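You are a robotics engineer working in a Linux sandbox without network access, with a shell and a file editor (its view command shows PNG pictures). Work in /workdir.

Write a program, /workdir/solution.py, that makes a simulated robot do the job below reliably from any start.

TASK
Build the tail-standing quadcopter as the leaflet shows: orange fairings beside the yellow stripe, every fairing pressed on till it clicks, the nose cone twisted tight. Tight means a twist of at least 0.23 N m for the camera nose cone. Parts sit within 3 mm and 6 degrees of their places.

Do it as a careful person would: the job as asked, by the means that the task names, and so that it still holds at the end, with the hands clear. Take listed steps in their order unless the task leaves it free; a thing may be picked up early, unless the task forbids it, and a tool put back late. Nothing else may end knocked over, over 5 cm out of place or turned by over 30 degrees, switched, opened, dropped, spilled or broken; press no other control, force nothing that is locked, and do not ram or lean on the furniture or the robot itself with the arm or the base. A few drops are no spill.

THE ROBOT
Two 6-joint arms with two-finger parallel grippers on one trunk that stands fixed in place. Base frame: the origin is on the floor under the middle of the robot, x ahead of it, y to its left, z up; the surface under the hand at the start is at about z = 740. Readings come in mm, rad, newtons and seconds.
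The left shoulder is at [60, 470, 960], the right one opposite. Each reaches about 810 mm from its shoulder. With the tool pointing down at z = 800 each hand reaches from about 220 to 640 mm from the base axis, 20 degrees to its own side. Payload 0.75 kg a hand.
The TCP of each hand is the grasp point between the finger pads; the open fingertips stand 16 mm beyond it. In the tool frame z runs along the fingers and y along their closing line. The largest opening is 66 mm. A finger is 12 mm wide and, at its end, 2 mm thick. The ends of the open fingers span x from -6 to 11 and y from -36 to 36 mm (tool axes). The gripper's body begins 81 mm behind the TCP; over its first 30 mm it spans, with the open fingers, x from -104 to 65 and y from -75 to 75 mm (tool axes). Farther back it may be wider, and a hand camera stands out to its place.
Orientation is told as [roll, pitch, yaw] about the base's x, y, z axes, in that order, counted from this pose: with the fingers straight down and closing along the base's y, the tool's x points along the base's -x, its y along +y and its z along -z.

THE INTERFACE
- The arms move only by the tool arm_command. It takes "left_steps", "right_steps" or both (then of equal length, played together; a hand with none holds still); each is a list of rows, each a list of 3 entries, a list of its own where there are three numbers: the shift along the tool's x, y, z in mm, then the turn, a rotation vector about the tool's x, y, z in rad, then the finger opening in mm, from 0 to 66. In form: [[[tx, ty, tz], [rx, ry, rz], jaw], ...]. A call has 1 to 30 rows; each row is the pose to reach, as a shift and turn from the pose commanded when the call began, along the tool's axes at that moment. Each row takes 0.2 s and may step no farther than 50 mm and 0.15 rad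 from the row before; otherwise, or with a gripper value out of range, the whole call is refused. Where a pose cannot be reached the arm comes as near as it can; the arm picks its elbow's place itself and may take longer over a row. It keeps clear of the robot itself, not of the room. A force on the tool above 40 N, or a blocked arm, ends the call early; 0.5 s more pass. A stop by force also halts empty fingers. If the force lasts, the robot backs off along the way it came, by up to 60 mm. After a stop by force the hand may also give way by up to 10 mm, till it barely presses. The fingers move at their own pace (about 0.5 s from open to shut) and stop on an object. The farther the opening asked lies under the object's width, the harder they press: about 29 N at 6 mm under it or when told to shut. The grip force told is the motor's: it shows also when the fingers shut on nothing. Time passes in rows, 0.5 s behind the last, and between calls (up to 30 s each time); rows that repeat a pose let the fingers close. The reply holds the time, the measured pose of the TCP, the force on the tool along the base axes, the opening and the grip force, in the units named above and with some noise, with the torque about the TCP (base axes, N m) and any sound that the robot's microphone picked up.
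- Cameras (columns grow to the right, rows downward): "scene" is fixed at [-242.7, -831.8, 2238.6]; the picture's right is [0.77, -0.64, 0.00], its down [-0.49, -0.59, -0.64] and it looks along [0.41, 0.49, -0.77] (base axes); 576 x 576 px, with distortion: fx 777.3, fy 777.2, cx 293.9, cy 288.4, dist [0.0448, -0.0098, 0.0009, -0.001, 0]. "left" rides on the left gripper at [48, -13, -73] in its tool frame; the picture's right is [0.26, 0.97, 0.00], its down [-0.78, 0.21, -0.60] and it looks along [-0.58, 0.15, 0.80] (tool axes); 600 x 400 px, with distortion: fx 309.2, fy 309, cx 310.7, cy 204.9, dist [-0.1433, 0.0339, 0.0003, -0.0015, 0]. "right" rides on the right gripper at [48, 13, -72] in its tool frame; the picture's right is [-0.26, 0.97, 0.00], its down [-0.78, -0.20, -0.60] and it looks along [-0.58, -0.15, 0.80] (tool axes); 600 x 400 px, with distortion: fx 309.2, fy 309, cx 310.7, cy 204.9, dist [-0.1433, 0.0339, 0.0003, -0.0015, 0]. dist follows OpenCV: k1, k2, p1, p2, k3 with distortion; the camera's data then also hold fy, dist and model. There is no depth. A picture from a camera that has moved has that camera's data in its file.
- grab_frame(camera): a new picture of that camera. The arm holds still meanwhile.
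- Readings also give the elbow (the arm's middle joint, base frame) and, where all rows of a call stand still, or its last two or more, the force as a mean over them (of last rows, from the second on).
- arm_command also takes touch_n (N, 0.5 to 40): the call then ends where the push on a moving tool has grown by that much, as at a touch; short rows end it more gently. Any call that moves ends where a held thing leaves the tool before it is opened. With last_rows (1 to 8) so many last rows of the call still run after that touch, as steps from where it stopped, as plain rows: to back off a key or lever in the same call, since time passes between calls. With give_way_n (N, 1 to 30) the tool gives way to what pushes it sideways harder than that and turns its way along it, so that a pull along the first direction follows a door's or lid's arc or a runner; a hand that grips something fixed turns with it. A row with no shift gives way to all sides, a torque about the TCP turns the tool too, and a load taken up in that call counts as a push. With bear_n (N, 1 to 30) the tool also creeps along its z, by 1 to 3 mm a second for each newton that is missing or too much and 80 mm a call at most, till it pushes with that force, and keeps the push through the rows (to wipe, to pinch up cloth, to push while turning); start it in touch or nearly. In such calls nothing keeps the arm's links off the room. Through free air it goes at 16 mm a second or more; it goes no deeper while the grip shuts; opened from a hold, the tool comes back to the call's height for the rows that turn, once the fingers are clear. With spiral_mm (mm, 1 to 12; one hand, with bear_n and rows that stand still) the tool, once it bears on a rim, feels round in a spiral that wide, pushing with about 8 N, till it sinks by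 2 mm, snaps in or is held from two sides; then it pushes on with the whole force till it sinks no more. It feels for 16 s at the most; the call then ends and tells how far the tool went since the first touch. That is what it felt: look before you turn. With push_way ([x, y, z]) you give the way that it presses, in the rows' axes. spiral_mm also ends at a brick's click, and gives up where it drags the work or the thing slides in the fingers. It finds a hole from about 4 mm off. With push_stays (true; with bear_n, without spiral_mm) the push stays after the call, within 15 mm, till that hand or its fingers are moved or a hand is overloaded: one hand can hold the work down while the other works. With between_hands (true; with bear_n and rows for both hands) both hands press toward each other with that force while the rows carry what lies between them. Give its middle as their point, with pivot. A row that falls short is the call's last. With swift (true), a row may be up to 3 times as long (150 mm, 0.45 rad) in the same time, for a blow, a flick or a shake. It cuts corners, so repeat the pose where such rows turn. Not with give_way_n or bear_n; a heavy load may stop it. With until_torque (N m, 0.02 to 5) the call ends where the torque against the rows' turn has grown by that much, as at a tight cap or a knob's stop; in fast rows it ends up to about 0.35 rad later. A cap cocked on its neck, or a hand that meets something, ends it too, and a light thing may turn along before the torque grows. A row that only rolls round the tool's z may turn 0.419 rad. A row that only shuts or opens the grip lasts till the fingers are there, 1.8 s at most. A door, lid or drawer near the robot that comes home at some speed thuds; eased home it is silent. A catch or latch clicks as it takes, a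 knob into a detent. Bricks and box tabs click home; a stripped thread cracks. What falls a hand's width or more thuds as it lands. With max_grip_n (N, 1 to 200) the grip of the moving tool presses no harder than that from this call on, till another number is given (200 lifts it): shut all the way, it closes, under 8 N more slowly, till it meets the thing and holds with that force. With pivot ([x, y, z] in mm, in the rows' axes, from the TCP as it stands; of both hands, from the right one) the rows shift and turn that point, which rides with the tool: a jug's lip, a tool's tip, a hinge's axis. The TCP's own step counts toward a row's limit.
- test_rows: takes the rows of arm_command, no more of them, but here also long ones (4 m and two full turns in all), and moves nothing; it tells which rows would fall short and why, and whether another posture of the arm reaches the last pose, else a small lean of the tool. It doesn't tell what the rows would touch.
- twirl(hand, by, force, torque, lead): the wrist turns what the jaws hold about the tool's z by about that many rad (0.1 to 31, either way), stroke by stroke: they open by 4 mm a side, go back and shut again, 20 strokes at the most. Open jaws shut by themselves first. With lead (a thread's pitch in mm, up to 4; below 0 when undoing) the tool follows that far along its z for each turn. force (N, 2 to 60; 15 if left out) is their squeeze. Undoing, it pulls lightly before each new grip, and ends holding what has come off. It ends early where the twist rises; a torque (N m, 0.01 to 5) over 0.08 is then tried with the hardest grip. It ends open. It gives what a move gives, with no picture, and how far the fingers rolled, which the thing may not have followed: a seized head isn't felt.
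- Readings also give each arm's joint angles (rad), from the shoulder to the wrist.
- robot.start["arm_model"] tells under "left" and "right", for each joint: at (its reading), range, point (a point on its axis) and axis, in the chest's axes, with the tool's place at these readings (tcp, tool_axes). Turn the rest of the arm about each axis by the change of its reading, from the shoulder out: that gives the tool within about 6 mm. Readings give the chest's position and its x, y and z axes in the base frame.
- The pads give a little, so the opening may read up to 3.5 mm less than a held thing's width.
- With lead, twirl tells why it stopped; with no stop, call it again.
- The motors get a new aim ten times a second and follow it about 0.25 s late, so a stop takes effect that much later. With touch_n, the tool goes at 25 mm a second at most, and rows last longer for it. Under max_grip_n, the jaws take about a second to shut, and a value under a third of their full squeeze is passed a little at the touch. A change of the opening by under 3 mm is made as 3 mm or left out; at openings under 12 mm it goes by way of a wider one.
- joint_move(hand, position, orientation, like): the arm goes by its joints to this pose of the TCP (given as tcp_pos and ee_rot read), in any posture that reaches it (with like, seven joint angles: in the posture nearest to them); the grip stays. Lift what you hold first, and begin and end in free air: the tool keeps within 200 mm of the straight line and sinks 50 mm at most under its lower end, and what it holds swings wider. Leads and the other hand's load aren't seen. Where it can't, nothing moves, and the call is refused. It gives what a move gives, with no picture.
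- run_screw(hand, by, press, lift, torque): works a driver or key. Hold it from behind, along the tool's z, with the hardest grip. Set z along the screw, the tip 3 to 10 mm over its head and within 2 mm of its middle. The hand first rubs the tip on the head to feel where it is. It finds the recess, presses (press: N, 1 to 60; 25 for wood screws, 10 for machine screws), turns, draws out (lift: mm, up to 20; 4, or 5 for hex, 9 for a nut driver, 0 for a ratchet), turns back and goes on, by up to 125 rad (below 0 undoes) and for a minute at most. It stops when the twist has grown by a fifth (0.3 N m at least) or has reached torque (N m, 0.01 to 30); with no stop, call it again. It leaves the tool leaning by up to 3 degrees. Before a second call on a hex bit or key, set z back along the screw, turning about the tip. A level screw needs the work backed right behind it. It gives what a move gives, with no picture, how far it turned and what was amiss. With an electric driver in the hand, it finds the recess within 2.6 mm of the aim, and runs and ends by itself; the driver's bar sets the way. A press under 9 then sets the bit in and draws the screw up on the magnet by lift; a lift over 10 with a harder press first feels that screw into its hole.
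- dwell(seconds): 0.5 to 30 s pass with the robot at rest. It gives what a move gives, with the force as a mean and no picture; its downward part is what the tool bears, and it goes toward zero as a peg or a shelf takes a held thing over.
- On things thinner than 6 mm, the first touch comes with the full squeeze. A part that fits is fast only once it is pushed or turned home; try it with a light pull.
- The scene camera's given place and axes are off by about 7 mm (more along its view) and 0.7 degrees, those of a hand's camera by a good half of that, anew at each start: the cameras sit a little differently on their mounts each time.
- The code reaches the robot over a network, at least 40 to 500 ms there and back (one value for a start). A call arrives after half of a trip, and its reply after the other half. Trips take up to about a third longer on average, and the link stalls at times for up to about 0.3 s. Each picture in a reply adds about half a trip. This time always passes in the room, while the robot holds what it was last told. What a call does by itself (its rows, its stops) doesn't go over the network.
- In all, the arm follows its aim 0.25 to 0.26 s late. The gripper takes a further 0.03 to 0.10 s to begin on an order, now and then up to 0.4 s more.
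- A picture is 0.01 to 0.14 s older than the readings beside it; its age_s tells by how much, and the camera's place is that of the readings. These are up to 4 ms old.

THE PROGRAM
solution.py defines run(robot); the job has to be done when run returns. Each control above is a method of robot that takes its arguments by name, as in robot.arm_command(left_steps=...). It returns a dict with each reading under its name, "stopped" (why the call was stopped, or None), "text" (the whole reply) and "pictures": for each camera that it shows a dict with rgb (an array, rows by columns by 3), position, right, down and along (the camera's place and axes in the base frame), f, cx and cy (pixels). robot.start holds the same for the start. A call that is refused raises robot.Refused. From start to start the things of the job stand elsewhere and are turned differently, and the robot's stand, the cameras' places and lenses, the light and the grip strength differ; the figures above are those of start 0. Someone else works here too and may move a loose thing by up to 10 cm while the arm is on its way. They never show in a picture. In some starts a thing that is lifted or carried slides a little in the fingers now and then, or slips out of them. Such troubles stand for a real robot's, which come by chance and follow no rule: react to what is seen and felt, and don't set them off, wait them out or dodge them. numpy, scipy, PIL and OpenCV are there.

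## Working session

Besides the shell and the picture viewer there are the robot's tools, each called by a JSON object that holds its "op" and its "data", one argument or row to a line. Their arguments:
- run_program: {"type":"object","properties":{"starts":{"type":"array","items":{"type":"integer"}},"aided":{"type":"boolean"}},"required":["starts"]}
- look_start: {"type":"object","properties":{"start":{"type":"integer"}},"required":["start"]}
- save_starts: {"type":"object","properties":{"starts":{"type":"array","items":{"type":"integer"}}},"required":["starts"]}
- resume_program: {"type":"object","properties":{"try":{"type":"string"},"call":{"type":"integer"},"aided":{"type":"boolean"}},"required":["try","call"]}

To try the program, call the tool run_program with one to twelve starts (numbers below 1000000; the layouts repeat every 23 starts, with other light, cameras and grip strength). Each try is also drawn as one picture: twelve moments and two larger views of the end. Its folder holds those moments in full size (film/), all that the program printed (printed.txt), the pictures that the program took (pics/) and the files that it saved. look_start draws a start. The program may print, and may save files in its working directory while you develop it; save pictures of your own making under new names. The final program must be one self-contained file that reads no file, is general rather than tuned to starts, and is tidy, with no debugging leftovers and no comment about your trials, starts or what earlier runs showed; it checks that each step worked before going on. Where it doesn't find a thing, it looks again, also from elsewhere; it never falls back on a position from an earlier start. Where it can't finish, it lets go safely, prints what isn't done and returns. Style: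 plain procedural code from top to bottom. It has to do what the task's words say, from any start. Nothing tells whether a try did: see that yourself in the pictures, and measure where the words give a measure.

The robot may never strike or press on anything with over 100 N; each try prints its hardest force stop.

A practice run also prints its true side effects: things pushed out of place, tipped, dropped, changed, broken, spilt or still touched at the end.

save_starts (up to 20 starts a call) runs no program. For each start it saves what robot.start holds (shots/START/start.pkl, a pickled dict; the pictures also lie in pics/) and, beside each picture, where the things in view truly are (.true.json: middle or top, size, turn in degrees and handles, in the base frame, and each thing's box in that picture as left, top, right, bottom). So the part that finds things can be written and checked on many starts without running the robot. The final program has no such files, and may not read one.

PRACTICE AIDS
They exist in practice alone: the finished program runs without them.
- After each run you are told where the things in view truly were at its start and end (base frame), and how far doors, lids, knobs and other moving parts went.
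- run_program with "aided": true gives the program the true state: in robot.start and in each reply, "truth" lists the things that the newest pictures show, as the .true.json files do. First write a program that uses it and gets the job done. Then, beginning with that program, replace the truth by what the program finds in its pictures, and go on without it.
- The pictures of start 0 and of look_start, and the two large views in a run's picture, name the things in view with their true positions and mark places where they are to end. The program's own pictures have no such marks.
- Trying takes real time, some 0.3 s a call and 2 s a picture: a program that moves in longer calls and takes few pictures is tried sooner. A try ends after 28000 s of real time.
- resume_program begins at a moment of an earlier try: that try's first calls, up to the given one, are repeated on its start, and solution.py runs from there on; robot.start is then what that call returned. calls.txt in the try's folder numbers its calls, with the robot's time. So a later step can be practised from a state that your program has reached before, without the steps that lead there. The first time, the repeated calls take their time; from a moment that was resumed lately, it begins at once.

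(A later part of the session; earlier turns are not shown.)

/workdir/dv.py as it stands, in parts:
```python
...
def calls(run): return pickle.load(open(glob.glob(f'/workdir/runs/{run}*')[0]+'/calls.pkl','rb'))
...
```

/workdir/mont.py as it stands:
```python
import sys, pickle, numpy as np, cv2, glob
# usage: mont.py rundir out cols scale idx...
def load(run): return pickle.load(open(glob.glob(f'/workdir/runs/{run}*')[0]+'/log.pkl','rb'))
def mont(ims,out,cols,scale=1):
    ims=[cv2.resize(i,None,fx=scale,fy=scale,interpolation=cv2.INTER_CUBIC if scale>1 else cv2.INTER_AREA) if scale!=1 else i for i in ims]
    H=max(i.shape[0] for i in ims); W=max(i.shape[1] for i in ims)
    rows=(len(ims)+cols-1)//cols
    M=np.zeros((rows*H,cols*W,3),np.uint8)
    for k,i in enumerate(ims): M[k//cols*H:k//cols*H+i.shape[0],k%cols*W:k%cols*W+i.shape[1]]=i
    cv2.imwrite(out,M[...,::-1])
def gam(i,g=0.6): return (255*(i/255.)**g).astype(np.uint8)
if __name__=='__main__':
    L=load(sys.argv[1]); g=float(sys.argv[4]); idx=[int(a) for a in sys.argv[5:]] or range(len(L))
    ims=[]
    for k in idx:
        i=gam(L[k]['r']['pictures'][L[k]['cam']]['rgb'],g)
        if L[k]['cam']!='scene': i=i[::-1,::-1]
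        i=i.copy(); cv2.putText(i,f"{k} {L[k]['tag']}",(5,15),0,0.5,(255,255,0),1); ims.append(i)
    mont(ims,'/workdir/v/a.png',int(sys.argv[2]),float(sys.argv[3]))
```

```bash
cd /workdir && cat src/plan.py src/dbg.py src/full.py; cat nt.sh; cat ov.py; cat jl.py
```

```text
# ---------------------------------------------------------------- where parts go, and how a hand gets them there

TIP = np.array([3.3, 0, 13])
LOOK_BACK = 95.0


def grip_of(points, width, openings, foot):
    """points are where the fingertips may take a part, each with a cost. width is what the jaws then read, openings are
    the roomy and the tight one to come with, and foot is the point that leads into its seat."""
    return dict(points=np.array(points, float), width=width, openings=openings, foot=np.array(foot, float))


GRIPS = dict(
    wing=grip_of([(24, 0, 26, 0), (20, 0, 37, 0.4)], 11.4, (32, 21), (2.1, 0, 0)),
    motor=grip_of([(0, 0, 13, 0)], 12.3, (27, 20), (0, 0, MOTOR_FOOT)),
    orange=grip_of([(0, 0, 14, 0), (0, 0, 23, 1)], 33.6, (48, 41), (0, 0, 0)),
    white=grip_of([(0, 0, 14, 0), (0, 0, 23, 1)], 33.6, (48, 41), (0, 0, 0)),
    battery=grip_of([(0, 0, 58, 0), (0, 0, 66, 1)], 26.8, (46, 39), (0, 0, 0)),
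    cone=grip_of([(0, 0, 22, 0), (0, 0, 33, 1), (0, 0, 43, 3)], 54.5, (66, 62), (0, 0, 0)))
# For each sort of seat, in mm above a part's place there: where its foot meets the rim, how far down it must
# come to be surely in, and how far down it must be led before it may be let go.
SEATS = dict(slot=(71, 58, 50), ring=(22.4, 18, 1), stand=(22.4, 18, 1), cap=(FLANGE_TOP, 2.8, 0), bay=(56, 52, 25), nose=(6, 4.4, 3),
             table=(0, 0, 0))


def seat_pose(seat):
    """Where a part ends in a seat."""
    sort, k = seat
    if sort == 'table':
        return pose((k[0], k[1], world['jig'][2, 3]), Rz(k[2]))
    if sort == 'stand':
        return things_of('stand')[0]['T'] @ pose((STAND_SEATS[k], 0, STAND_HEIGHT))
    if sort == 'ring':
        return levelled(thing_at('slot', k)['T'] @ pose((RING_PLACE, 0, RING_HEIGHT)))
    if sort == 'cap':
        return levelled(thing_at('ring', k)['T'])
    if sort == 'slot':
        return world['fuselage'] @ pose(R=Rz(DIAGONALS[k])) @ pose((RAIL_PLACE, 0, SLOT_FLOOR))
    if sort == 'bay':
        return world['fuselage'] @ pose((0, 0, BAY_FLOOR), Rz(DIAGONALS[0]))
    return world['fuselage'] @ pose((0, 0, SHOULDER_RING), Rz(QUARTER_TURN))


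def grasps_of(kind):
    """Tool poses in the frame of an upright part, each with a cost. Turns after which the part looks the same are left out."""
    headings = dict(wing=(0, np.pi), cone=np.arange(24) * np.pi / 12, battery=(0, -0.3, 0.3)).get(kind, (0,))
    leans = np.radians((0, 10, 20, 30, 38, 45, 51, 56, 61, 66) if kind == 'wing' else (12, 24, 33, 40, 46, 51, 56, 62, 68))
    axes = [(leaning(heading, lean), 3.0 * (kind == 'battery' and heading != 0)) for heading in headings for lean in leans]
    return [(pose(point[:3] - R @ TIP, R), point[3] + askew) for point in GRIPS[kind]['points'] for R, askew in axes]


GRASPS = {kind: grasps_of(kind) for kind in GRIPS}


def spins_of(kind):
    period = KINDS[kind]['period'] or np.pi / 18
    return np.arange(0, FULL - 0.01, period)


def backed(T, distance):
    """A tool pose drawn back along the fingers; a hand that leans far is righted a little on the way."""
    lean = np.arccos(np.clip(-T[2, 2], -1, 1))
    return T @ pose((0, 0, -distance), Ry(0.45 * max(lean - 0.45, 0) * distance / LOOK_BACK))


def strain(q):
    """How awkward a posture is: nearly stretched, with a straight wrist, or much twisted."""
    beyond = np.maximum([0.75 - q[2], 0.55 - q[4], q[4] - 1.9, abs(q[3]) - 1.1, abs(q[5]) - 1.5], 0)
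    return ((beyond / [0.22, 0.22, 0.2, 1.0, 1.0]) ** 2).sum()


def crowding(hand, q, opening, solids):
    """How tight the room around the hand is; endless where it might touch."""
    balls = balls_of(hand, q, opening)
    room = np.minimum(gaps(balls, solids), balls[:, 2] - balls[:, 3] - world['jig'][2, 3] + 0.2 * MARGINS) / MARGINS
    fingers = 2 * len(FINGER_BALLS)
    lack = np.maximum([1 - room[:fingers].min(), 1 - room[fingers:].min()], 0)
    return np.inf if lack.max() > 0.75 else 4 * (lack ** 2).sum()


def station_cost(hand, tool, rise, opening, solids, limit=np.inf):
    """The cost of working at a tool pose that the hand reaches along its fingers or from rise mm above."""
    q = joints_for(hand, tool, 602.0)
    over = None if q is None else joints_for(hand, raised(tool, rise), 602.5)
    if over is None:
        return np.inf
    cost = max(strain(q), strain(over)) + 0.7 * (1 + tool[2, 2])
    for distance in (0, 25, 55, LOOK_BACK):
        q = joints_for(hand, backed(tool, distance), 602.0) if cost < limit else None
        if q is None:
            return np.inf
        cost += crowding(hand, q, opening, solids) * (1 if distance == 0 else 0.3)
    return cost


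def best_station(hand, kind, T, grasp, rise, solids, tight):
    """The best way to have a part at T in this grasp: its cost, the turn of the part about its axis, and the jaws' opening."""
    best = np.inf, 0.0, 66
    outward = bearing(T[:3, 3] - arms[hand]['shoulder'])
    heading = bearing((T @ grasp)[:3, 1]) - np.pi / 2
    for spin in sorted(spins_of(kind), key=lambda spin: abs(wrap(heading + spin - outward))):
        if KINDS[kind]['period'] or abs(wrap(heading + spin - outward)) < 1.7:
            for opening, extra in zip(GRIPS[kind]['openings'], (0, tight)):
                if extra < best[0]:
                    cost = station_cost(hand, T @ pose(R=Rz(spin)) @ grasp, rise, opening, solids, best[0] - extra)
                    best = min(best, (cost + extra, spin, opening))
    return best


def stations(kind, T, seat, solids, holds=None, tight=1.0):
    """The best station for each hold (hand, number of the grasp) that will do for a part's pose in a seat."""
    rim, _, free = SEATS[seat[0]]
    grasps = GRASPS[kind]
    found = {}
    for hand, number in holds or itertools.product(HANDS, range(len(grasps))):
        if np.linalg.norm(T[:3, 3] - arms[hand]['shoulder']) < 850:
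            cost, spin, opening = best_station(hand, kind, raised(T, free), grasps[number][0], rim - free + 10, solids, tight)
            if cost < np.inf:
                found[hand, number] = cost + grasps[number][1], spin, opening
    return found


def least_cost(options):
    return min(options.values(), default=(np.inf,))[0]


def surroundings(*left_out, more=()):
    return solids_of(bodies_but(*left_out) + [(TRUNK, pose())] + list(more))


def pickings(thing, solids):
    return stations(thing['kind'], thing['T'], thing['seat'] or ('table',), solids)


def stopovers(thing, solids):
    """Free seats in which a part may wait for another grasp, each with a cost for nearness to other things."""
    kind = thing['kind']
    if kind == 'motor':
        seats = [('ring', k) for k in range(4) if thing_at('slot', k)] + [('stand', k) for k in range(4) if things_of('stand')]
        return [(seat, 0.0) for seat in seats if not thing_at(*seat)]
    period = KINDS[kind]['period']
    found = []
    for x, y in itertools.product(range(295, 600, 55), range(-480, 481, 60)):
        for yaw in np.arange(0, period - 0.01, np.pi / 6) if period else [0.0]:
            seat = 'table', (x, y, yaw)
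            room = gaps(balls_in(KINDS[kind]['shape'], seat_pose(seat)), solids, 70.0).min()
            if room > 22:
                found.append((seat, ((70 - room) / 45) ** 2))
    return found


def cheapest(options, count):
    """The cheapest few holds of each hand."""
    ranked = sorted(options, key=options.get)
    return [hold for hand in HANDS for hold in [hold for hold in ranked if hold[0] == hand][:count]]


def move_of(cost, thing, hold, pick, seat):
    grasp = pose(R=Rz(pick[1])) @ GRASPS[thing['kind']][hold[1]][0]
    return dict(cost=cost + thing['misses'], thing=thing, hand=hold[0], grasp=grasp, opening=pick[2], seat=seat)


def cheapest_move(moves):
    return min(moves, key=lambda move: move['cost'], default=None)


def plan_stopover(thing, picking, onward, future=()):
    """The best move to a stopover from which one of the onward holds, each with its further cost, can take the part."""
    kind, solids, later = thing['kind'], surroundings(thing), surroundings(thing, more=future)
    first, best = cheapest(picking, 3), None
    for stop, nearness in stopovers(thing, later):
        taking = stations(kind, seat_pose(stop), stop, later, list(onward))
        rest = nearness + min((entry[0] + onward[hold] for hold, entry in taking.items()), default=np.inf)
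        if rest + least_cost(picking) + thing['misses'] < (best['cost'] - 0.05 if best else np.inf):
            putting = stations(kind, seat_pose(stop), stop, solids, first)
            best = cheapest_move([best] * bool(best) + [move_of(picking[hold][0] + entry[0] + rest, thing, hold, picking[hold], stop)
                                                        for hold, entry in putting.items()])
    return best


def plan_move(things, seat):
    """The next move that brings one of the things toward the seat: straight there, or to a stopover first."""
    placing = stations(things[0]['kind'], seat_pose(seat), seat, surroundings(), tight=0.3)
    picks = [(thing, pickings(thing, surroundings(thing))) for thing in things]
    best = cheapest_move(move_of(entry[0] + placing[hold][0], thing, hold, entry, seat)
                         for thing, picking in picks for hold, entry in picking.items() if hold in placing)
    thing, picking = min(picks, key=lambda pick: least_cost(pick[1]) + pick[0]['misses'])
    if least_cost(picking) + thing['misses'] + least_cost(placing) + 2.5 < (best['cost'] if best else np.inf):
        detour = plan_stopover(thing, picking, {hold: placing[hold][0] + 2.5 for hold in cheapest(placing, 3)})
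        best = cheapest_move(move for move in (best, detour) if move and (move is best or move['seat'] != seat))
    return best


def finished_shapes():
    """The wings and fairings as they will stand on the fuselage."""
    wings = [seat_pose(('slot', k)) for k in range(4)]
    return [(WING, T) for T in wings] + [(FAIRING, T @ pose((RING_PLACE, 0, RING_HEIGHT))) for T in wings]


def loose_parts():
    return [thing for thing in things_of(*GRIPS) if thing['seat'] is None]


def plan_clearing(thing):
    """A move that sets a shut-in part in the open or, where no hand gets at it, the neighbour that is most in the way."""
    neighbours = [near for near in loose_parts() if near is not thing and np.linalg.norm((near['T'] - thing['T'])[:3, 3]) < 170]
    neighbours.sort(key=lambda near: (least_cost(pickings(thing, surroundings(thing, near))),
                                      np.linalg.norm((near['T'] - thing['T'])[:3, 3])))
    moves = []
    for part in [thing] + neighbours:
        picking = pickings(part, surroundings(part))
        if picking and not (moves and least_cost(picking) > moves[0]['cost'] - 2):
            easy = [number for number, (grasp, extra) in enumerate(GRASPS[part['kind']]) if extra == 0 and -0.9 < grasp[2, 2] < -0.8]
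            onward = {(hand, number): 0.0 for hand in {hold[0] for hold in picking} for number in easy[::len(easy) // 4 + 1]}
            move = plan_stopover(part, picking, onward, finished_shapes())
            if move and (part is not thing or least_cost(picking) < 4):
                return move
            moves += [move] * bool(move)
    return cheapest_move(moves)


def shut_in_part():
    """A part that can hardly be picked up once the wings stand on the fuselage, the one that is easiest now."""
    costs = []
    for thing in loose_parts():
        if thing['kind'] != 'wing':
            later = least_cost(pickings(thing, surroundings(thing, more=finished_shapes())))
            now = least_cost(pickings(thing, surroundings(thing))) if later > 2.5 else later
            if later == np.inf or later > now + 1.5:
                costs.append((now, thing))
    return min(costs, key=lambda entry: entry[0], default=(0, None))[1]


# ---------------------------------------------------------------- travelling

def moving_balls(hand, q):
    """Spheres for the arm and for what it holds."""
    arm = arms[hand]
    balls = balls_of(hand, q, max(arm['jaw'], arm['width']))
    held = arm['held']
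    return np.vstack([balls, balls_in(KINDS[held['kind']]['shape'], tool_at(hand, q) @ held['grip'])]) if held else balls


def ascent(hand, q, floor):
    """Joint vectors that lead up from q till the hand and its load are above the floor."""
    balls, T = moving_balls(hand, q), tool_at(hand, q)
    height = floor - (balls[:, 2] - balls[:, 3]).min()
    return straight(hand, T, within_reach(hand, raised(T, height), 600.0), 25.0) if height > 3 else []


def travel(hand, goal):
    """Go up, across and down to a joint vector, no higher than is needed to pass over everything."""
    arm, table = arms[hand], world['jig'][2, 3]
    solids = surroundings(arm['held'])
    apart = balls_of(other(hand), arms[other(hand)]['q'], 66)
    best = 0.0, None
    for floor in (100, 165, 220, 290):
        up, down = ascent(hand, arm['q'], table + floor), ascent(hand, goal, table + floor)
        if up is None or down is None:
            continue
        first, last = ([arm['q']] + up)[-1], ([goal] + down)[-1]
        across = np.linspace(first, last, int(np.abs(last - first).max() / 0.04) + 2)
        room = min([30.0] + [5 * gaps(moving_balls(hand, q), solids).min() for q in up + down])
        for k, q in enumerate(across):
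            balls = moving_balls(hand, q)
            spare = min(gaps(balls, solids).min(), (balls[:, 2] - balls[:, 3]).min() - table - 70,
                        (cdist(balls[:, :3], apart[:, :3]) - balls[:, 3:] - apart[:, 3]).min())
            room = min(room, spare * (2 if k in (0, len(across) - 1) else 1))
        if room > best[0]:
            best = room, up + [first, last] + down[::-1] + [goal]
        if room > 20:
            break
    note('travel', floor, best[0])
    return best[1] is not None and drive(hand, best[1], 35.0 if arm['held'] else 45.0)


def rest_posture(hand, eye):
    """A posture beside the table in which the arm hides least of it from the eye."""
    rays = unit(table_grid(50) - eye)

    def shade(q):
        balls = balls_of(hand, q, 66)
        return (np.linalg.norm(np.cross(rays[:, None], balls[:, :3] - eye), axis=2) < balls[:, 3] + 15).any(1).sum() + abs(q[0])

    side = np.sign(arms[hand]['shoulder'][1])
    return min((np.array([side * swing, tilt, 2.15, 0, 1.3, 0]) for swing in (0.3, 0.6, 0.9, 1.2) for tilt in (-0.75, -0.45)), key=shade)


def park(hand):
    return np.abs(arms[hand]['q'] - arms[hand]['rest']).max() < 0.1 or travel(hand, arms[hand]['rest'])

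import pickle, time, copy, os, sys
np.set_printoptions(suppress=True, precision=2, linewidth=200)
LOG = dict(calls=[], pics=[]); T0 = time.time()
def slim(r): return {k: v for k, v in r.items() if k not in ('pictures', 'arm_model')}
class Spy:
    def __init__(s, robot, n0=0):
        s.r = robot; s.start = robot.start; s.Refused = robot.Refused; s.n = n0; s.truth = robot.start.get('truth')
    def __getattr__(s, name):
        f = getattr(s.r, name)
        def call(**kw):
            s.n += 1
            if LOG['pics'] and 'after' not in LOG['pics'][-1]: LOG['pics'][-1]['after'] = snapshot(True)
            t0 = time.time(); r = f(**kw); LOG['t_' + name] = LOG.get('t_' + name, 0) + time.time() - t0
            if r.get('truth'): s.truth = r['truth']
            e = dict(n=s.n, name=name, kw={k: v for k, v in kw.items() if 'steps' not in k}, r=slim(r), tag=LOG.get('tag', ''),
                     aim={h: arms[h]['aim'].copy() for h in arms if 'aim' in arms[h]})
            LOG['calls'].append(e)
            if name == 'grab_frame':
                c = kw['camera']
                LOG['pics'].append(dict(n=s.n, tag=LOG.get('tag', ''), cam=c, r=r, state=slim(world['reply']), snap=snapshot(True)))
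            else:
                ex = [l for l in r['text'].split('\n') if not l.startswith(('left_', 'right_', 'chest', 'clock', 'stop')) and 'joints allow' not in l]
                if ex or r['stopped']: note('!!', (r['stopped'] or '')[:110], ' | '.join(ex)[:220])
            return r
        return call
def snapshot(light=False):
    memo = {id(t['view']): 0 for t in world.get('things', []) + [a['held'] for a in arms.values() if a['held']] if 'view' in t}
    return copy.deepcopy(({k: v for k, v in world.items() if k not in ('robot', 'reply') and not (light and k in ('sightings', 'scene'))}, arms), memo)
def checkpoint(name):
    pickle.dump((world['robot'].n, snapshot()), open(f'cp_{name}.pkl', 'wb')); print('CP', name, world['robot'].n)
def restore(robot, path, call=None):
    import glob
    n, (w, a) = pickle.load(open(glob.glob('/workdir/runs/' + path)[0], 'rb'))
    world.clear(); world.update(w); arms.update(a); world['robot'] = Spy(robot, call or n)
    if 'left_tcp_pos' in robot.start: take_readings(robot.start)
    else: take_readings(world['robot'].dwell(seconds=0.5))
def dump():
    print('real', int(time.time() - T0), {k[2:]: int(v) for k, v in LOG.items() if k.startswith('t_')})
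    open('notes.txt', 'w').write(''.join('%d %s\n' % (n, ' '.join(fmt(x) for x in a)) for n, a in LOG.get('notes', [])))
    pickle.dump(LOG['pics'], open('log.pkl', 'wb')); pickle.dump(LOG['calls'], open('calls.pkl', 'wb'))
def tag(t): LOG['tag'] = t
def truth(name):
    t = world['robot'].truth
    t = t['things'] if isinstance(t, dict) and 'things' in t else t
    return [x for x in t if x['name'] == name]
D = np.radians
def guarded(f):
    def run(robot):
        try: f(robot)
        except Exception:
            import traceback; print(traceback.format_exc()[-1200:])
        dump()
    return run
def note(*a):
    LOG.setdefault('notes', []).append((getattr(world.get('robot'), 'n', 0), copy.deepcopy(a)))
def fmt(x):
    if isinstance(x, (float, np.floating)): return '%.2f' % x
    if isinstance(x, (np.ndarray, list)): return '[' + ' '.join(('%.1f' if abs(v) > 0.25 else '%.2f') % v for v in x) + ']'
    if isinstance(x, tuple): return '(' + ','.join(fmt(v) for v in x) + ')'
    return str(x)
def stage():
    take_readings(world['robot'].dwell(seconds=0.5))
    pickle.dump((world['robot'].n, snapshot()), open(f"cp_{world['robot'].n}.pkl", 'wb')); note('CP', len(open_steps()), 'open', world['reply']['clock'])
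class Late(Exception): pass
_play = play
def play(*a, **k):
    if world['reply']['clock'] > CAP: raise Late
    return _play(*a, **k)
CAP = 1500
def seek(kinds, near):
    for stop in [(near, 250.0, 0), None, (near, 250.0, 5)]:
        if not any(missing(kind) for kind in kinds): return True
        if stop: look_over(*stop)
        elif park('left') and park('right'): observe(look('scene'))
def dev_build():
    make_room(); skipped = []
    for _ in range(70):
        todo = [(k, s) for k, s in open_steps() if s not in skipped and (s[0] not in ('ring', 'cap') or thing_at('slot' if s[0] == 'ring' else 'ring', s[1]))]
        if not todo: break
        if not advance(*todo[0]): skipped.append(todo[0][1]); note('SKIP', todo[0])
        stage()
    return skipped, thing_at('nose', 0) and tighten(thing_at('nose', 0))
@guarded
def run(robot):
    try:
        if not get_ready(Spy(robot)): return print('not ready')
        stage()
        print('undone', dev_build())
        park('left'); park('right')
    except Late: print('late', len(open_steps()))
#!/bin/bash
grep -v -e recheck -e 'travel' -e ' jig ' -e 'found scene' $(ls -d runs/$1*)/notes.txt | cut -c1-${2:-150}
# ov.py RUN cols scale w h call... : pictures taken at these calls with the model laid over (state after the next note)
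from dv import *
L=load(sys.argv[1]); cols,scale,w,h=int(sys.argv[2]),float(sys.argv[3]),int(sys.argv[4]),int(sys.argv[5])
ims=[]
for a in sys.argv[6:]:
    raw=a.endswith('r'); n=int(a.rstrip('r'))
    k=min(range(len(L)),key=lambda i:abs(L[i]['n']-n)); e=L[k]; v=view_of(e)
    if 'after' in e:
        w_,a_=copy.deepcopy(e['after']); world.update(w_)
    c=e['cam']
    B=[(FUSELAGE,world['fuselage'])] if 'fuselage' in world else []
    if 'after' not in e:
        for hnd in HANDS:
            if arms[hnd]['held']: arms[hnd]['held']['T']=tool_pose(hnd)@arms[hnd]['held']['grip']
    B+=bodies_but()[1:]
    box=None if w==0 or c=='scene' else (apply(tool_pose(c),[0,0,25]),w,h)
    im=overlay(v,[] if raw else B,scale,box).copy(); cv2.putText(im,f"{e['n']} {c}",(5,15),0,0.5,(255,255,0),1); ims.append(im)
mont(ims,'v/a.png',cols)
from dv import *
C=calls(sys.argv[1]); L=load(sys.argv[1]); h=sys.argv[2]; a,b=int(sys.argv[3]),int(sys.argv[4])
e=min(L,key=lambda e:abs(e['n']-b)); use(e)
grip=arms[h]['held']['grip'] if arms[h]['held'] else pose(TIP); foot=GRIPS[arms[h]['held']['kind']]['foot'] if arms[h]['held'] else np.zeros(3)
for k,c in enumerate(C[:-1]):
    if a<=c['n']<=b and c['name']!='grab_frame':
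        take_readings(c['r']); q=arms[h]['q']; aim=C[k+1]['aim'][h]; m,hw=dead_band(h,q)
        P=apply(tool_pose(h)@grip,foot)-world['jig'][:3,3]; Pa=apply(tool_at(h,aim-m)@grip,foot)-world['jig'][:3,3]
        print(c['n'],fmt(P),'aim-',fmt(Pa-P),'lead/hw',fmt((aim-q-m)/hw),fmt(np.array(c['r'][h+'_wrist_force'])),fmt(np.array(c['r'][h+'_moment'])),c['r'][h+'_gripper_width'])
print(fmt(q),fmt(hw*1000))
```

```bash
cd /workdir && ls runs | tail -20 && cat dv.py && ./nt.sh 025_start13 130 | head -90
```

```text
020_start30
020_start33
020_start35
020_start37
020_start40
020_start43
020_start44
021_start0
022_start0
023_start0
024_start1
024_start4
025_start11
025_start13
025_start2
025_start5
025_start6
025_start7
025_start8
025_start9
# offline access to the program's modules
import os,sys,glob
os.chdir('/workdir')
for f in ['head','vision','parts','arm','calib']+[x for x in ['hand','find','plan','watch','task'] if os.path.exists(f'src/{x}.py')]+['dbg']: exec(compile(open(f'/workdir/src/{f}.py').read(),f+'.py','exec'))
from mont import load, mont, gam
def use(e):
    w,a=copy.deepcopy(e['snap']); world.clear(); world.update(w); world.setdefault('sightings',[]); arms.update(a); world['reply']=e['state']
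def view_of(e,cal=None):
    use(e)
    if cal:
        for h in HANDS: arms[h]['errors']=cal[1][1][h]['errors']
        world['jig']=cal[1][0]['jig']
    c=e['cam']; v=make_view(e['r']['pictures'][c]); v['camera']=c
    if c in HANDS:
        v['q']=arms[c]['q'].copy(); v['T']=tool_pose(c)@camera_mount(c)
        if 'finger_free' in globals(): v['free']=finger_free(c,v)
    return v
def cp(path): return pickle.load(open(glob.glob('/workdir/runs/'+path)[0],'rb'))
def calls(run): return pickle.load(open(glob.glob(f'/workdir/runs/{run}*')[0]+'/calls.pkl','rb'))
def overlay(view,bodies,scale=2,box=None,g=0.6,colors=[(255,0,0),(0,255,0),(255,255,0),(0,255,255),(255,0,255)],hide=(),free=False):
    im=gam(view['rgb'].astype(np.uint8),g)
    if free: im=np.where(view['free'][...,None],im,(im*np.array([1,0.8,0.5])).astype(np.uint8))
    im=cv2.resize(im,None,fx=scale,fy=scale,interpolation=cv2.INTER_CUBIC)
    for i,(s,T) in enumerate(bodies):
        _,_,uv,n=visible_edges(view,s,T,list(bodies)+list(hide))
        for u in uv:
            p=((u+0.5)*scale-0.5).round().astype(int); cv2.circle(im,(int(p[0]),int(p[1])),1 if scale>=3 else 0,colors[i%len(colors)],-1)
    if box is not None:
        c,w,h=box; c=pixels_of(view,np.array(c,float)) if len(c)==3 else c
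        x0=int(np.clip(c[0]-w/2,0,view['rgb'].shape[1]-w)*scale); y0=int(np.clip(c[1]-h/2,0,view['rgb'].shape[0]-h)*scale); im=im[y0:y0+int(h*scale),x0:x0+int(w*scale)]
    if view.get('camera')!='scene': im=im[::-1,::-1]
    return np.ascontiguousarray(im)
def rectify(v,T,ur,vr,s=4,g=0.5,grid=10):
    # plane = T's x (columns) and y (rows)
    U,V=np.meshgrid(np.arange(ur[0],ur[1],1/s),np.arange(vr[0],vr[1],1/s)); P=np.stack([U,V,0*U],-1)
    im=gam(np.clip(sample(v['rgb'],pixels_of(v,apply(T,P))),0,255).astype(np.uint8),g)
    for u in range(int(np.ceil(ur[0]/grid)*grid),int(ur[1]),grid):
        for w in range(int(np.ceil(vr[0]/grid)*grid),int(vr[1]),grid): cv2.circle(im,(int((u-ur[0])*s),int((w-vr[0])*s)),2 if u==0 or w==0 else 1,(255,0,0),-1)
        if u%(2*grid)==0: cv2.putText(im,str(u),(int((u-ur[0])*s)-10,12),0,0.4,(0,0,255),1)
    for w in range(int(np.ceil(vr[0]/grid/2)*grid*2),int(vr[1]),2*grid): cv2.putText(im,str(w),(2,int((w-vr[0])*s)+4),0,0.4,(0,0,255),1)
    return im
def plot(panels,cols,out='v/a.png',W=420,H=330):
    ims=[]
    for title,series in panels:
        im=np.full((H,W,3),255,np.uint8); X=np.concatenate([s[0] for s in series]); Y=np.concatenate([s[1] for s in series])
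        x0,x1,y0,y1=X.min(),X.max(),Y.min(),Y.max(); f=lambda x,y:(int(30+(x-x0)/(x1-x0+1e-9)*(W-40)),int(H-20-(y-y0)/(y1-y0+1e-9)*(H-40)))
        cv2.line(im,f(x0,0),f(x1,0),(200,200,200)); cv2.line(im,f(0,y0),f(0,y1),(200,200,200))
        for s,c in zip(series,[(220,0,0),(0,150,0),(0,0,230),(0,0,0),(230,140,0),(160,0,160)]*3):
            for x,y in zip(s[0],s[1]): cv2.circle(im,f(x,y),2,c,-1)
            if len(s)>2: cv2.polylines(im,[np.array([f(x,y) for x,y in zip(s[0],s[1])])],False,c)
        cv2.putText(im,f'{title} x[{x0:.1f},{x1:.1f}] y[{y0:.1f},{y1:.1f}]',(5,14),0,0.45,(0,0,0),1); ims.append(im)
    mont(ims,out,cols)
25 seated motor (stand,0) [0.25 0.4 -0.4 0.00] 0.56 1.00 0.34
25 seated motor (stand,1) [-0.04 0.12 -0.06 -0.00] 0.61 1.00 0.34
25 seated motor (stand,2) [-0.06 0.16 0.13 0.00] 0.59 1.00 0.34
25 seated motor (stand,3) [-0.13 0.01 0.20 0.00] 0.60 1.00 0.34
51 stripe [131.7 -160.0 -60.0 -160.0]
54 found right battery [640.1 -159.0 741.3] 0.92
55 CP 14 open 132.40
55 MOVE wing left (table,(350,60,0.52)) 3.64 0.00
62 hover 1 [-0.9 -0.6 -0.8]
63 gripped wing left 11.60 22.40
66 held wing [0.11 0.4 0.3 0.01 -0.00 -0.00] 0.64 156.09
73 CP 14 open 169.30
73 MOVE wing right (slot,0) 0.31 38.00
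79 CP 14 open 186.90
79 MOVE wing left (table,(350,180,1.05)) 3.45 0.00
86 hover 1 [0.6 -0.7 0.7]
87 gripped wing left 11.60 22.20
90 held wing [-0.5 0.6 0.01 0.01 -0.00 -0.00] 0.72 182.25
97 CP 14 open 223.30
97 MOVE wing right (slot,0) 1.52 45.00
105 hover 1 [-0.6 0.4 -0.3]
106 gripped wing right 11.60 21.90
109 held wing [-0.12 -0.8 0.18 -0.02 -0.00 -0.00] 0.81 201.45
109 fuselage [0.01 0.12 0.09] 0.70 91.95
116 hover 6 [0.13 -0.17 -1.0]
119 held wing [0.05 0.22 0.02 0.01 0.00 0.00] 0.84 176.43
119 fuselage [-0.3 0.14 -0.4] 0.28 24.90
119 probe (slot,0) 0 [0.6 -0.05 56.1] [1.2 3.1 4.7]
121 release (slot,0) 30.76
128 seated wing (slot,0) [0.21 -0.13 -0.5 0.01] 0.70 0.93 0.92
129 CP 13 open 292.90
129 MOVE wing left (slot,3) 1.28 38.00
135 hover 1 [-0.9 -0.11 -0.01]
136 gripped wing left 11.60 22.40
139 held wing [-0.17 0.16 -0.3 0.00 0.00 0.01] 0.65 110.22
139 fuselage [-0.11 0.02 0.05] 0.64 45.38
148 hover 8 [-0.13 0.15 -1.9]
152 held wing [0.7 0.4 0.03 0.01 0.01 -0.00] 0.74 99.82
152 fuselage [-0.3 0.22 0.3] 0.54 108.27
152 probe (slot,3) 0 [1.0 0.8 56.1] [1.1 -2.9 4.4]
154 release (slot,3) 33.58
161 seated wing (slot,3) [0.9 -0.03 -0.4 -0.00] 0.68 0.93 0.92
162 CP 12 open 360.00
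162 MOVE wing left (table,(570,240,1.05)) 2.87 20.00
172 hover 3 [-0.3 -0.6 -0.5]
173 gripped wing left 11.60 22.40
176 held wing [0.20 0.5 1.0 0.01 -0.01 0.02] 0.71 107.32
183 CP 12 open 405.40
183 MOVE wing left (slot,1) 0.25 20.00
189 hover 1 [-0.7 -0.6 -0.17]
190 gripped wing left 11.60 22.20
193 held wing [0.5 -0.4 0.07 -0.00 0.00 0.00] 0.68 147.14
193 fuselage [0.6 0.3 0.3] 0.83 193.55
198 hover 4 [-0.4 0.3 0.4]
201 held wing [-0.06 0.00 0.02 0.00 0.00 0.00] 0.66 143.62
201 fuselage [0.5 0.5 0.18] 0.98 146.97
201 probe (slot,1) 0 [-0.05 -0.3 57.5] [1.0 -1.6 3.8]
207 release (slot,1) 0.21
210 seated wing (slot,1) [0.6 -0.14 0.08 0.00] 0.50 0.81 0.63
211 CP 11 open 460.30
219 SKIP (wing,(slot,2))
220 CP 11 open 485.00
220 MOVE motor right (ring,1) 5.60 33.00
222 seated motor (stand,2) [0.17 0.10 -0.3 -0.00] 0.64 1.00 0.34
224 seated motor (stand,2) [-0.19 0.02 0.23 0.00] 0.55 1.00 0.34
226 hover 1 [0.9 0.01 -0.14]
227 gripped motor right 12.40 21.90
230 held motor [0.4 -0.19 0.4 0.01 -0.00 0.00] 0.61 99.57
230 seated wing (slot,1) [1.0 -0.3 0.3 0.01] 0.55 0.91 0.86
234 hover 3 [-0.23 0.4 -0.08]
236 held motor [-0.04 0.13 -0.11 0.00 -0.01 0.00] 0.60 78.23
236 seated wing (slot,1) [0.8 -0.6 -0.8 0.01] 0.68 1.00 0.55
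236 probe (ring,1) 0 [0.10 -0.5 18.2] [2.2 2.2 3.1]
242 hover 4 [-0.12 0.02 0.25]
244 held motor [0.06 -0.20 0.02 -0.01 -0.00 0.00] 0.58 94.66
244 seated wing (slot,1) [0.16 -1.4 -1.1 0.03] 0.66 0.92 0.77
244 probe (ring,1) 1 [0.7 -5.1 24.9] [0.10 1.2 6.6]
254 hover 8 [-0.3 0.8 -0.5]
256 held motor [-0.04 0.10 -0.01 0.01 0.00 -0.00] 0.59 75.00
256 seated wing (slot,1) [-0.7 -1.9 -1.0 0.01] 0.75 1.00 0.48
256 probe (ring,1) 1 [0.25 0.5 16.7] [1.9 3.0 2.8]
258 release (ring,1) 0.60
261 seated motor (ring,1) [1.6 1.7 0.9 1.7] 0.53 0.98 0.34
262 CP 10 open 562.10
262 MOVE motor left (ring,0) 0.87 46.00
265 seated motor (ring,1) [0.3 0.5 0.20 1.7] 0.61 0.91 0.34
267 seated motor (ring,1) [0.4 0.8 0.4 1.7] 0.69 0.86 0.34
270 hover 2 [0.12 -0.10 0.4]
271 gripped motor left 12.40 21.60
274 held motor [-0.01 0.3 0.6 0.01 0.00 0.00] 0.61 103.42
```

```bash
cd /workdir && sed -n 1,200p runs/025_start13/notes.txt | grep -v travel | sed -n 1,100p | cut -c1-140
```

```text
5 scene jig [534.7 -1.5 739.9] 0.00 0.82 0.77
5 found scene leaflet [744.4 263.8 740.1] 1.38
5 found scene stand [481.6 -289.6 740.7] 1.65
5 found scene battery [660.5 -155.0 739.9] 1.16
5 found scene orange [578.4 -301.4 740.0] 1.55
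5 found scene orange [589.4 -173.0 739.9] 1.54
5 found scene cone [652.7 -282.9 739.6] 1.53
5 found scene white [489.7 -134.3 739.9] 1.39
5 found scene white [672.0 -372.3 740.0] 1.34
5 found scene wing [600.2 144.4 739.8] 1.36
5 found scene wing [458.1 160.4 740.1] 1.27
5 found scene wing [384.8 230.1 739.9] 1.19
5 found scene wing [388.5 375.2 739.9] 1.12
7 jig right 39.04 0.79 812.27
9 jig right 10.10 0.80 855.67
11 jig right 4.29 0.74 942.50
13 jig right 1.29 0.75 858.98
15 jig right 0.97 0.83 1043.82
17 jig right 0.81 0.79 977.67
19 jig right 0.79 0.77 926.60
21 jig right 0.77 0.76 994.98
23 recheck white [-3.4 1.2 0.5 0.00] 0.80 1.00 1.00
23 recheck orange [-7.3 2.4 -0.3 -0.00] 1.00 1.00 1.00
23 recheck orange [-4.1 1.8 -0.7 0.00] 0.91 1.00 1.00
23 recheck cone [-6.7 0.5 -0.8 0.10] 0.92 0.98 1.00
23 recheck battery [-2.8 3.0 0.9 -0.12] 0.63 0.70 1.00
23 recheck white [-9.2 1.7 -0.4 0.00] 0.82 1.00 1.00
23 recheck leaflet [5.8 -4.2 -0.4 -0.03] 0.58 1.00 0.96
25 recheck stand [-6.4 1.8 -0.5 -0.02] 0.74 0.98 1.00
25 recheck white [0.5 -0.17 -0.5 0.00] 0.71 1.00 1.00
25 recheck orange [1.2 -0.3 -0.3 0.00] 1.00 1.00 1.00
25 recheck orange [1.2 -0.3 0.11 0.00] 1.00 1.00 1.00
25 recheck white [0.8 -0.7 -0.08 0.00] 0.68 1.00 1.00
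25 recheck battery [-2.5 -2.6 -1.4 -0.05] 0.81 0.69 0.99
25 recheck leaflet [0.09 2.0 1.0 0.02] 0.65 1.00 0.94
25 seated motor (stand,0) [0.25 0.4 -0.4 0.00] 0.56 1.00 0.34
25 seated motor (stand,1) [-0.04 0.12 -0.06 -0.00] 0.61 1.00 0.34
25 seated motor (stand,2) [-0.06 0.16 0.13 0.00] 0.59 1.00 0.34
25 seated motor (stand,3) [-0.13 0.01 0.20 0.00] 0.60 1.00 0.34
27 recheck stand [-0.6 0.07 0.22 -0.00] 0.73 0.95 0.72
27 recheck orange [-1.2 0.6 0.19 0.00] 1.00 1.00 1.00
27 recheck white [-0.9 -0.02 0.5 0.00] 0.84 1.00 0.99
27 recheck white [-1.0 0.4 0.04 -0.00] 0.82 1.00 1.00
27 recheck cone [0.13 0.3 0.14 -0.02] 0.94 0.95 1.00
31 jig left 36.15 0.78 813.88
33 jig left 8.13 0.74 773.02
35 jig left 4.18 0.75 972.69
37 jig left 1.37 0.72 858.47
39 jig left 0.92 0.80 946.16
41 jig left 0.82 0.80 1006.14
43 jig left 0.80 0.71 856.55
45 jig left 0.77 0.72 914.28
47 recheck wing [2.2 1.1 0.3 -0.00] 0.76 0.87 0.99
47 recheck wing [2.0 -0.5 -0.4 -0.01] 0.64 1.00 1.00
47 recheck battery [-1.6 -1.8 0.05 -0.07] 0.68 0.51 0.69
49 recheck wing [5.1 2.6 0.4 -0.01] 0.71 0.88 0.98
49 recheck wing [2.7 2.5 0.3 -0.01] 0.83 0.89 1.00
49 recheck wing [-0.5 0.09 -0.6 -0.00] 0.77 0.96 1.00
49 recheck wing [-0.18 0.7 -0.13 -0.00] 0.64 0.99 1.00
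49 recheck white [-0.6 2.0 -0.7 0.00] 0.60 1.00 0.61
49 recheck orange [-1.3 -0.7 0.06 -0.00] 0.99 0.99 1.00
49 recheck orange [0.19 -0.5 -0.02 0.00] 0.98 0.99 1.00
49 recheck cone [-0.03 -1.2 -0.03 0.15] 0.86 0.99 0.99
49 recheck white [-0.7 2.4 0.17 0.00] 0.44 1.00 0.58
51 recheck wing [0.4 0.9 -0.7 -0.01] 0.72 0.85 0.57
51 recheck wing [0.4 -0.5 -0.5 0.01] 0.80 0.89 1.00
51 recheck wing [-0.5 1.3 0.9 0.02] 0.82 0.96 0.49
51 recheck leaflet [0.22 -2.4 -0.5 -0.00] 0.70 0.99 0.99
51 stripe [131.7 -160.0 -60.0 -160.0]
54 recheck orange [0.3 0.9 -0.08 -0.00] 0.96 1.00 1.00
54 recheck leaflet [-2.8 4.1 0.4 0.00] 0.77 1.00 0.94
54 found right battery [640.1 -159.0 741.3] 0.92
55 CP 14 open 132.40
55 MOVE wing left (table,(350,60,0.52)) 3.64 0.00
58 recheck wing [-0.4 -0.6 0.4 0.01] 0.55 0.87 1.00
58 recheck wing [-0.14 0.12 0.07 0.00] 0.73 0.87 0.82
60 recheck wing [0.01 -0.4 0.23 0.00] 0.54 0.92 1.00
60 recheck wing [-0.9 3.0 0.05 -0.05] 0.79 0.83 0.55
62 hover 1 [-0.9 -0.6 -0.8]
63 gripped wing left 11.60 22.40
66 held wing [0.11 0.4 0.3 0.01 -0.00 -0.00] 0.64 156.09
66 recheck wing [1.0 -1.2 -0.6 -0.03] 0.87 0.99 0.70
72 recheck wing [0.04 -0.01 -0.6 0.00] 0.71 0.86 1.00
72 recheck wing [-0.8 -0.4 -0.14 0.01] 0.78 0.98 1.00
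73 CP 14 open 169.30
73 MOVE wing right (slot,0) 0.31 38.00
77 recheck wing [-2.2 -0.4 0.08 0.04] 0.02 0.00 1.00
77 recheck wing [1.4 0.4 -0.3 -0.00] 0.76 1.00 1.00
77 recheck white [1.9 -2.0 -0.3 -0.00] 0.51 1.00 1.00
77 recheck wing [-0.6 -0.16 0.6 0.00] 0.78 0.98 0.80
77 recheck orange [2.5 -1.9 -0.9 -0.00] 0.98 1.00 0.98
77 recheck battery [4.0 0.15 -0.9 0.08] 0.77 0.69 0.61
77 recheck leaflet [16.3 -0.6 -1.0 -0.01] 0.78 1.00 0.98
79 CP 14 open 186.90
79 MOVE wing left (table,(350,180,1.05)) 3.45 0.00
82 recheck wing [0.8 -3.3 0.6 0.04] 0.66 0.85 1.00
82 recheck wing [-1.2 -0.3 0.7 0.01] 0.80 0.93 0.33
84 recheck wing [0.6 0.3 0.23 0.00] 0.69 0.88 1.00
84 recheck wing [0.5 0.4 0.07 -0.00] 0.83 0.90 0.58
86 hover 1 [0.6 -0.7 0.7]
```

```bash
cd /workdir && python3 ov.py 025_start13 3 0.8 0 0 66 72 75 77 81 90 96 99 101 && echo ok
```

```text
ok
```

View /workdir/v/a.png

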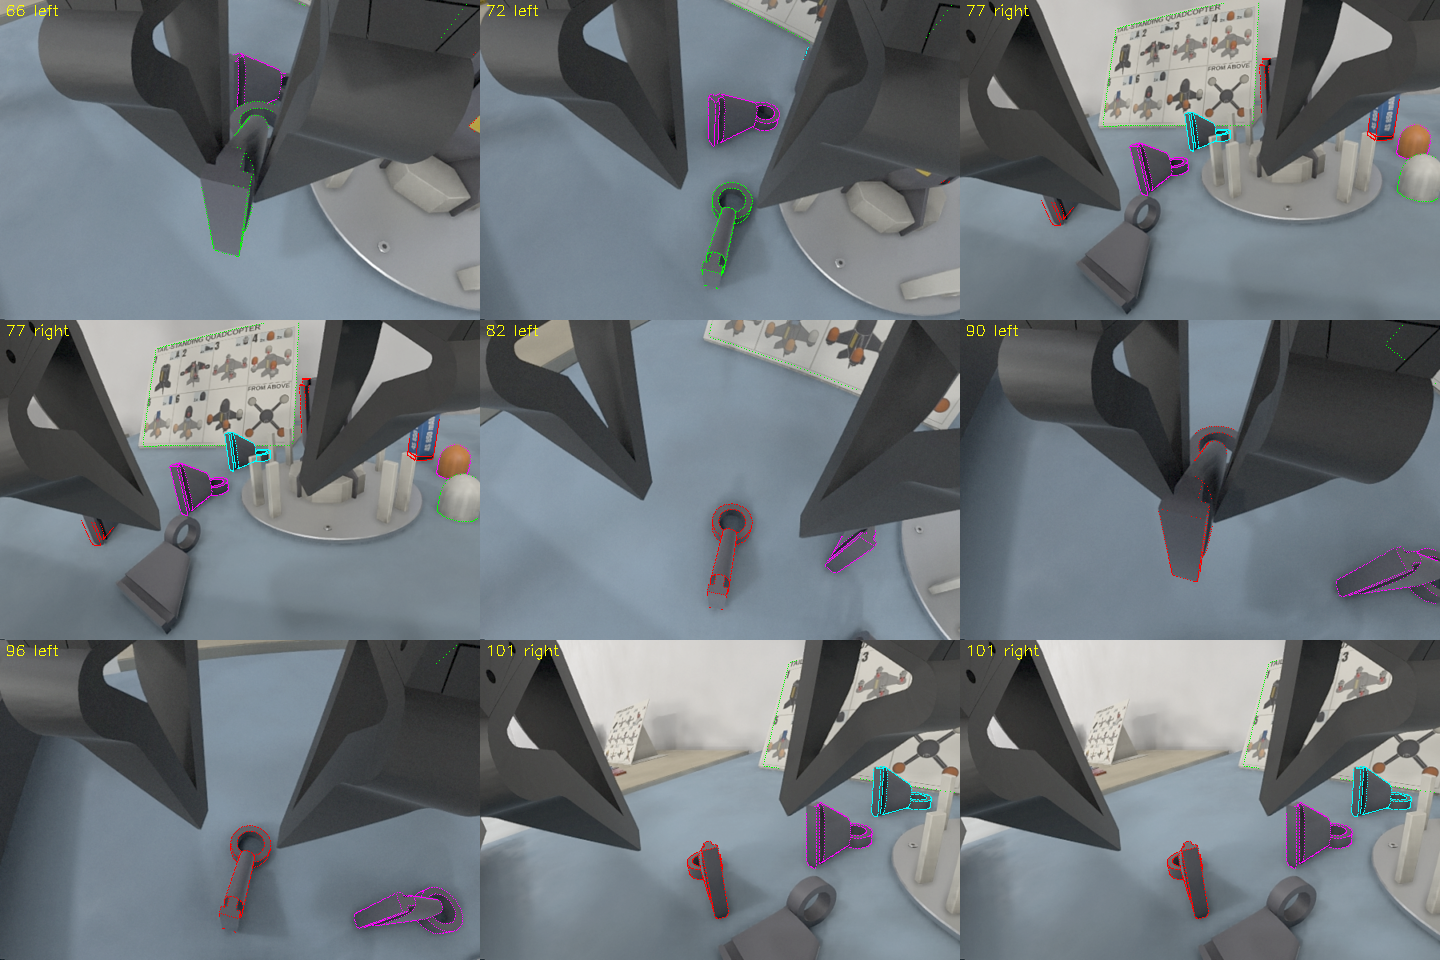

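```bash
cd /workdir && sed -n 70,80p runs/025_start13/calls.txt | cut -c1-200; grep -n -e '^7[3-7] ' runs/025_start13/notes.txt | head -20; ls runs/025_start13 | head -50; python3 - <<'E'
from dv import *
C=calls('025_start13')
for c in C:
    if 70<=c['n']<=78 and c['name']!='grab_frame':
        r=c['r']; print(c['n'],c['name'],r['clock'],r['left_tcp_pos'],r['right_tcp_pos'],r['stopped'],r['text'][-200:].replace('\n','|') if 'heard' in r['text'] else '')
E
```

```text
70 165.5 s arm_command
71 167.8 s arm_command
72 168.0 s grab_frame
73 169.3 s dwell
74 175.8 s arm_command
75 176.7 s arm_command
76 182.8 s arm_command
77 183.0 s grab_frame
78 185.7 s arm_command
79 186.9 s dwell
80 193.2 s arm_command
113:73 CP 14 open 169.30
114:73 MOVE wing right (slot,0) 0.31 38.00
115:73 travel 100 30.00
116:75 travel 100 30.00
117:77 recheck wing [-2.2 -0.4 0.08 0.04] 0.02 0.00 1.00
118:77 recheck wing [1.4 0.4 -0.3 -0.00] 0.76 1.00 1.00
119:77 recheck white [1.9 -2.0 -0.3 -0.00] 0.51 1.00 1.00
120:77 recheck wing [-0.6 -0.16 0.6 0.00] 0.78 0.98 0.80
121:77 recheck orange [2.5 -1.9 -0.9 -0.00] 0.98 1.00 0.98
122:77 recheck battery [4.0 0.15 -0.9 0.08] 0.77 0.69 0.61
123:77 recheck leaflet [16.3 -0.6 -1.0 -0.01] 0.78 1.00 0.98
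calls.pkl
calls.txt
cp_129.pkl
cp_162.pkl
cp_183.pkl
cp_211.pkl
cp_220.pkl
cp_262.pkl
cp_284.pkl
cp_315.pkl
cp_345.pkl
cp_364.pkl
cp_397.pkl
cp_423.pkl
cp_475.pkl
cp_490.pkl
cp_522.pkl
cp_529.pkl
cp_55.pkl
cp_551.pkl
cp_73.pkl
cp_79.pkl
cp_97.pkl
film
film.png
log.pkl
notes.txt
pics
printed.txt
solution.py
70 arm_command 165.5 [374.1, 79.0, 777.3] [271.3, -534.6, 1091.2] None 
71 arm_command 167.8 [372.6, 80.9, 871.5] [271.2, -534.6, 1091.2] None 
73 dwell 169.3 [373.0, 80.7, 872.2] [271.2, -534.6, 1091.1] None 
74 arm_command 175.8 [141.4, 676.6, 1092.1] [271.1, -534.7, 1091.1] None 
75 arm_command 176.7 [141.4, 676.5, 1092.0] [271.1, -534.7, 1091.1] None 
76 arm_command 182.8 [141.2, 676.0, 1091.6] [308.8, 42.3, 849.9] None 
78 arm_command 185.7 [141.1, 676.0, 1091.5] [263.7, 16.3, 928.5] None 
```

```bash
cd /workdir && for r in runs/025_start* runs/024_start* runs/022* runs/023*; do echo == $r; grep -E 'found (left|right)|replan|LOST|!!' $r/notes.txt | cut -c1-120 | head -14; done
```

```text
== runs/025_start11
25 found right wing [481.4 162.7 740.7] 0.98
75 found right battery [701.3 -165.5 740.3] 1.02
462 !!  heard: snap
487 !!  heard: snap
494 found right orange [569.6 -169.4 740.3] 1.83
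498 found right orange [523.1 -192.0 740.5] 1.65
525 !!  heard: snap
557 !!  heard: snap
564 found right battery [674.5 -153.8 738.7] 1.18
== runs/025_start13
54 found right battery [640.1 -159.0 741.3] 0.92
392 !!  heard: snap
418 !!  heard: snap
470 !!  heard: snap
485 !! stopped in row 4 (right hand): the held thing left the tool; the commanded pose is now the measured one 
485 LOST battery [639.1 -161.9 906.7]
489 found right battery [639.7 -166.7 739.3] 1.12
== runs/025_start2
26 found left white [495.6 -189.0 740.6] 1.23
26 found left white [459.4 -307.1 740.3] 1.11
29 found right stand [394.7 -144.7 740.3] 1.06
29 found right battery [660.4 -188.6 741.0] 1.19
29 found right cone [708.4 -255.8 739.5] 1.55
29 found right white [496.4 -306.9 740.6] 1.71
48 found left wing [513.1 123.1 740.0] 1.17
50 found left orange [510.6 -234.2 739.8] 1.33
50 found left white [516.0 -171.6 739.7] 1.47
487 !!  heard: snap
506 found right battery [655.6 -184.4 740.2] 1.31
613 !!  heard: snap
665 !!  heard: snap
706 replan orange [-0.20 0.6 -0.05 -0.00 -0.00 0.00]
== runs/025_start5
23 found right orange [584.3 -263.3 740.7] 1.64
23 found right cone [692.6 -268.8 739.6] 1.63
23 found right white [633.1 -371.0 740.6] 1.89
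23 found right white [522.9 -160.7 741.3] 1.72
27 found right battery [684.4 -190.8 740.2] 1.16
61 found left wing [567.5 229.9 739.5] 1.39
319 !! stopped in row 3 (right hand): the held thing left the tool; the commanded pose is now the measured one 
== runs/025_start6
24 found right battery [683.0 -64.5 738.8] 1.14
94 found right battery [295.0 115.3 740.2] 0.86
397 !!  heard: snap
425 !!  heard: snap
455 !!  heard: snap
481 !!  heard: snap
488 found right battery [295.4 120.0 736.5] 1.27
== runs/025_start7
46 found left wing [561.6 371.2 739.6] 1.05
48 found left wing [394.6 271.6 739.7] 1.32
229 found left battery [655.7 -154.9 737.9] 0.96
500 LOST motor [596.0 -69.5 872.6]
667 !!  heard: snap
696 !!  heard: snap
== runs/025_start8
75 found right wing [278.2 157.8 739.4] 1.43
274 found left orange [606.7 -332.3 738.5] 1.70
394 LOST white [299.5 -189.5 822.6]
397 found right white [299.4 -191.3 740.0] 1.65
442 !!  heard: snap
474 !!  heard: snap
530 !!  heard: snap
557 !!  heard: snap
605 replan cone [-0.4 -0.04 0.03 0.00 0.00 -0.7]
611 replan cone [-1.0 -0.3 0.04 -0.00 0.00 -0.3]
615 replan cone [0.6 0.3 -0.3 0.00 0.00 0.5]
619 replan cone [0.4 -0.5 0.06 0.00 0.00 -0.19]
== runs/025_start9
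26 found right wing [506.2 117.9 740.4] 1.32
47 found left wing [500.0 130.0 738.9] 1.31
49 found left wing [471.9 396.3 739.8] 1.63
500 !!  heard: snap
528 !!  heard: snap
571 !!  heard: snap
598 !!  heard: snap
== runs/024_start1
49 found left wing [538.5 146.9 739.4] 1.47
55 found left white [642.0 -252.6 739.2] 1.35
206 found left white [644.8 -255.5 739.2] 1.40
212 !! stopped in row 6 (left hand): the held thing left the tool; the commanded pose is now the measured one 
212 LOST motor [345.9 -153.4 825.3]
767 replan motor [0.13 0.17 -0.02 -0.00 -0.00 2.1]
779 !! stopped in row 12 (right hand): the held thing left the tool; the commanded pose is now the measured one heard: t
779 LOST motor [403.0 -188.5 953.3]
834 found right white [513.3 -233.9 739.7] 1.34
857 found right leaflet [809.4 130.7 739.8] 1.09
916 !! stopped in row 3 (right hand): the force on the tool passed its limit at 40 N (the readings are from after the 
990 !! stopped in row 7 (right hand): the force on the tool passed its limit at 40 N (the readings are from after the 
1000 !! stopped in row 6 (right hand): the force on the tool passed its limit at 40 N (the readings are from after the 
1008 !! stopped in row 8 (right hand): the force on the tool passed its limit at 40 N (the readings are from after the 
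== runs/024_start4
25 found right battery [634.8 -118.5 740.5] 1.03
56 found left white [691.8 -350.1 739.9] 1.43
248 found left white [693.3 -351.5 739.9] 1.35
353 found right white [693.8 -350.9 739.6] 1.40
695 !! stopped in row 6 (right hand): the held thing left the tool; the commanded pose is now the measured one 
695 LOST motor [535.2 -92.1 872.9]
701 found right battery [636.3 -112.9 737.9] 1.07
1002 !!  right hand out of reach, approached as far as the arm can: row 3 (row 3: joint 2 at its end (1 is at the should
1257 found right white [691.7 -349.6 740.0] 1.75
1279 found right battery [632.0 -113.9 740.3] 0.96
== runs/022_start0
== runs/023_start0
```

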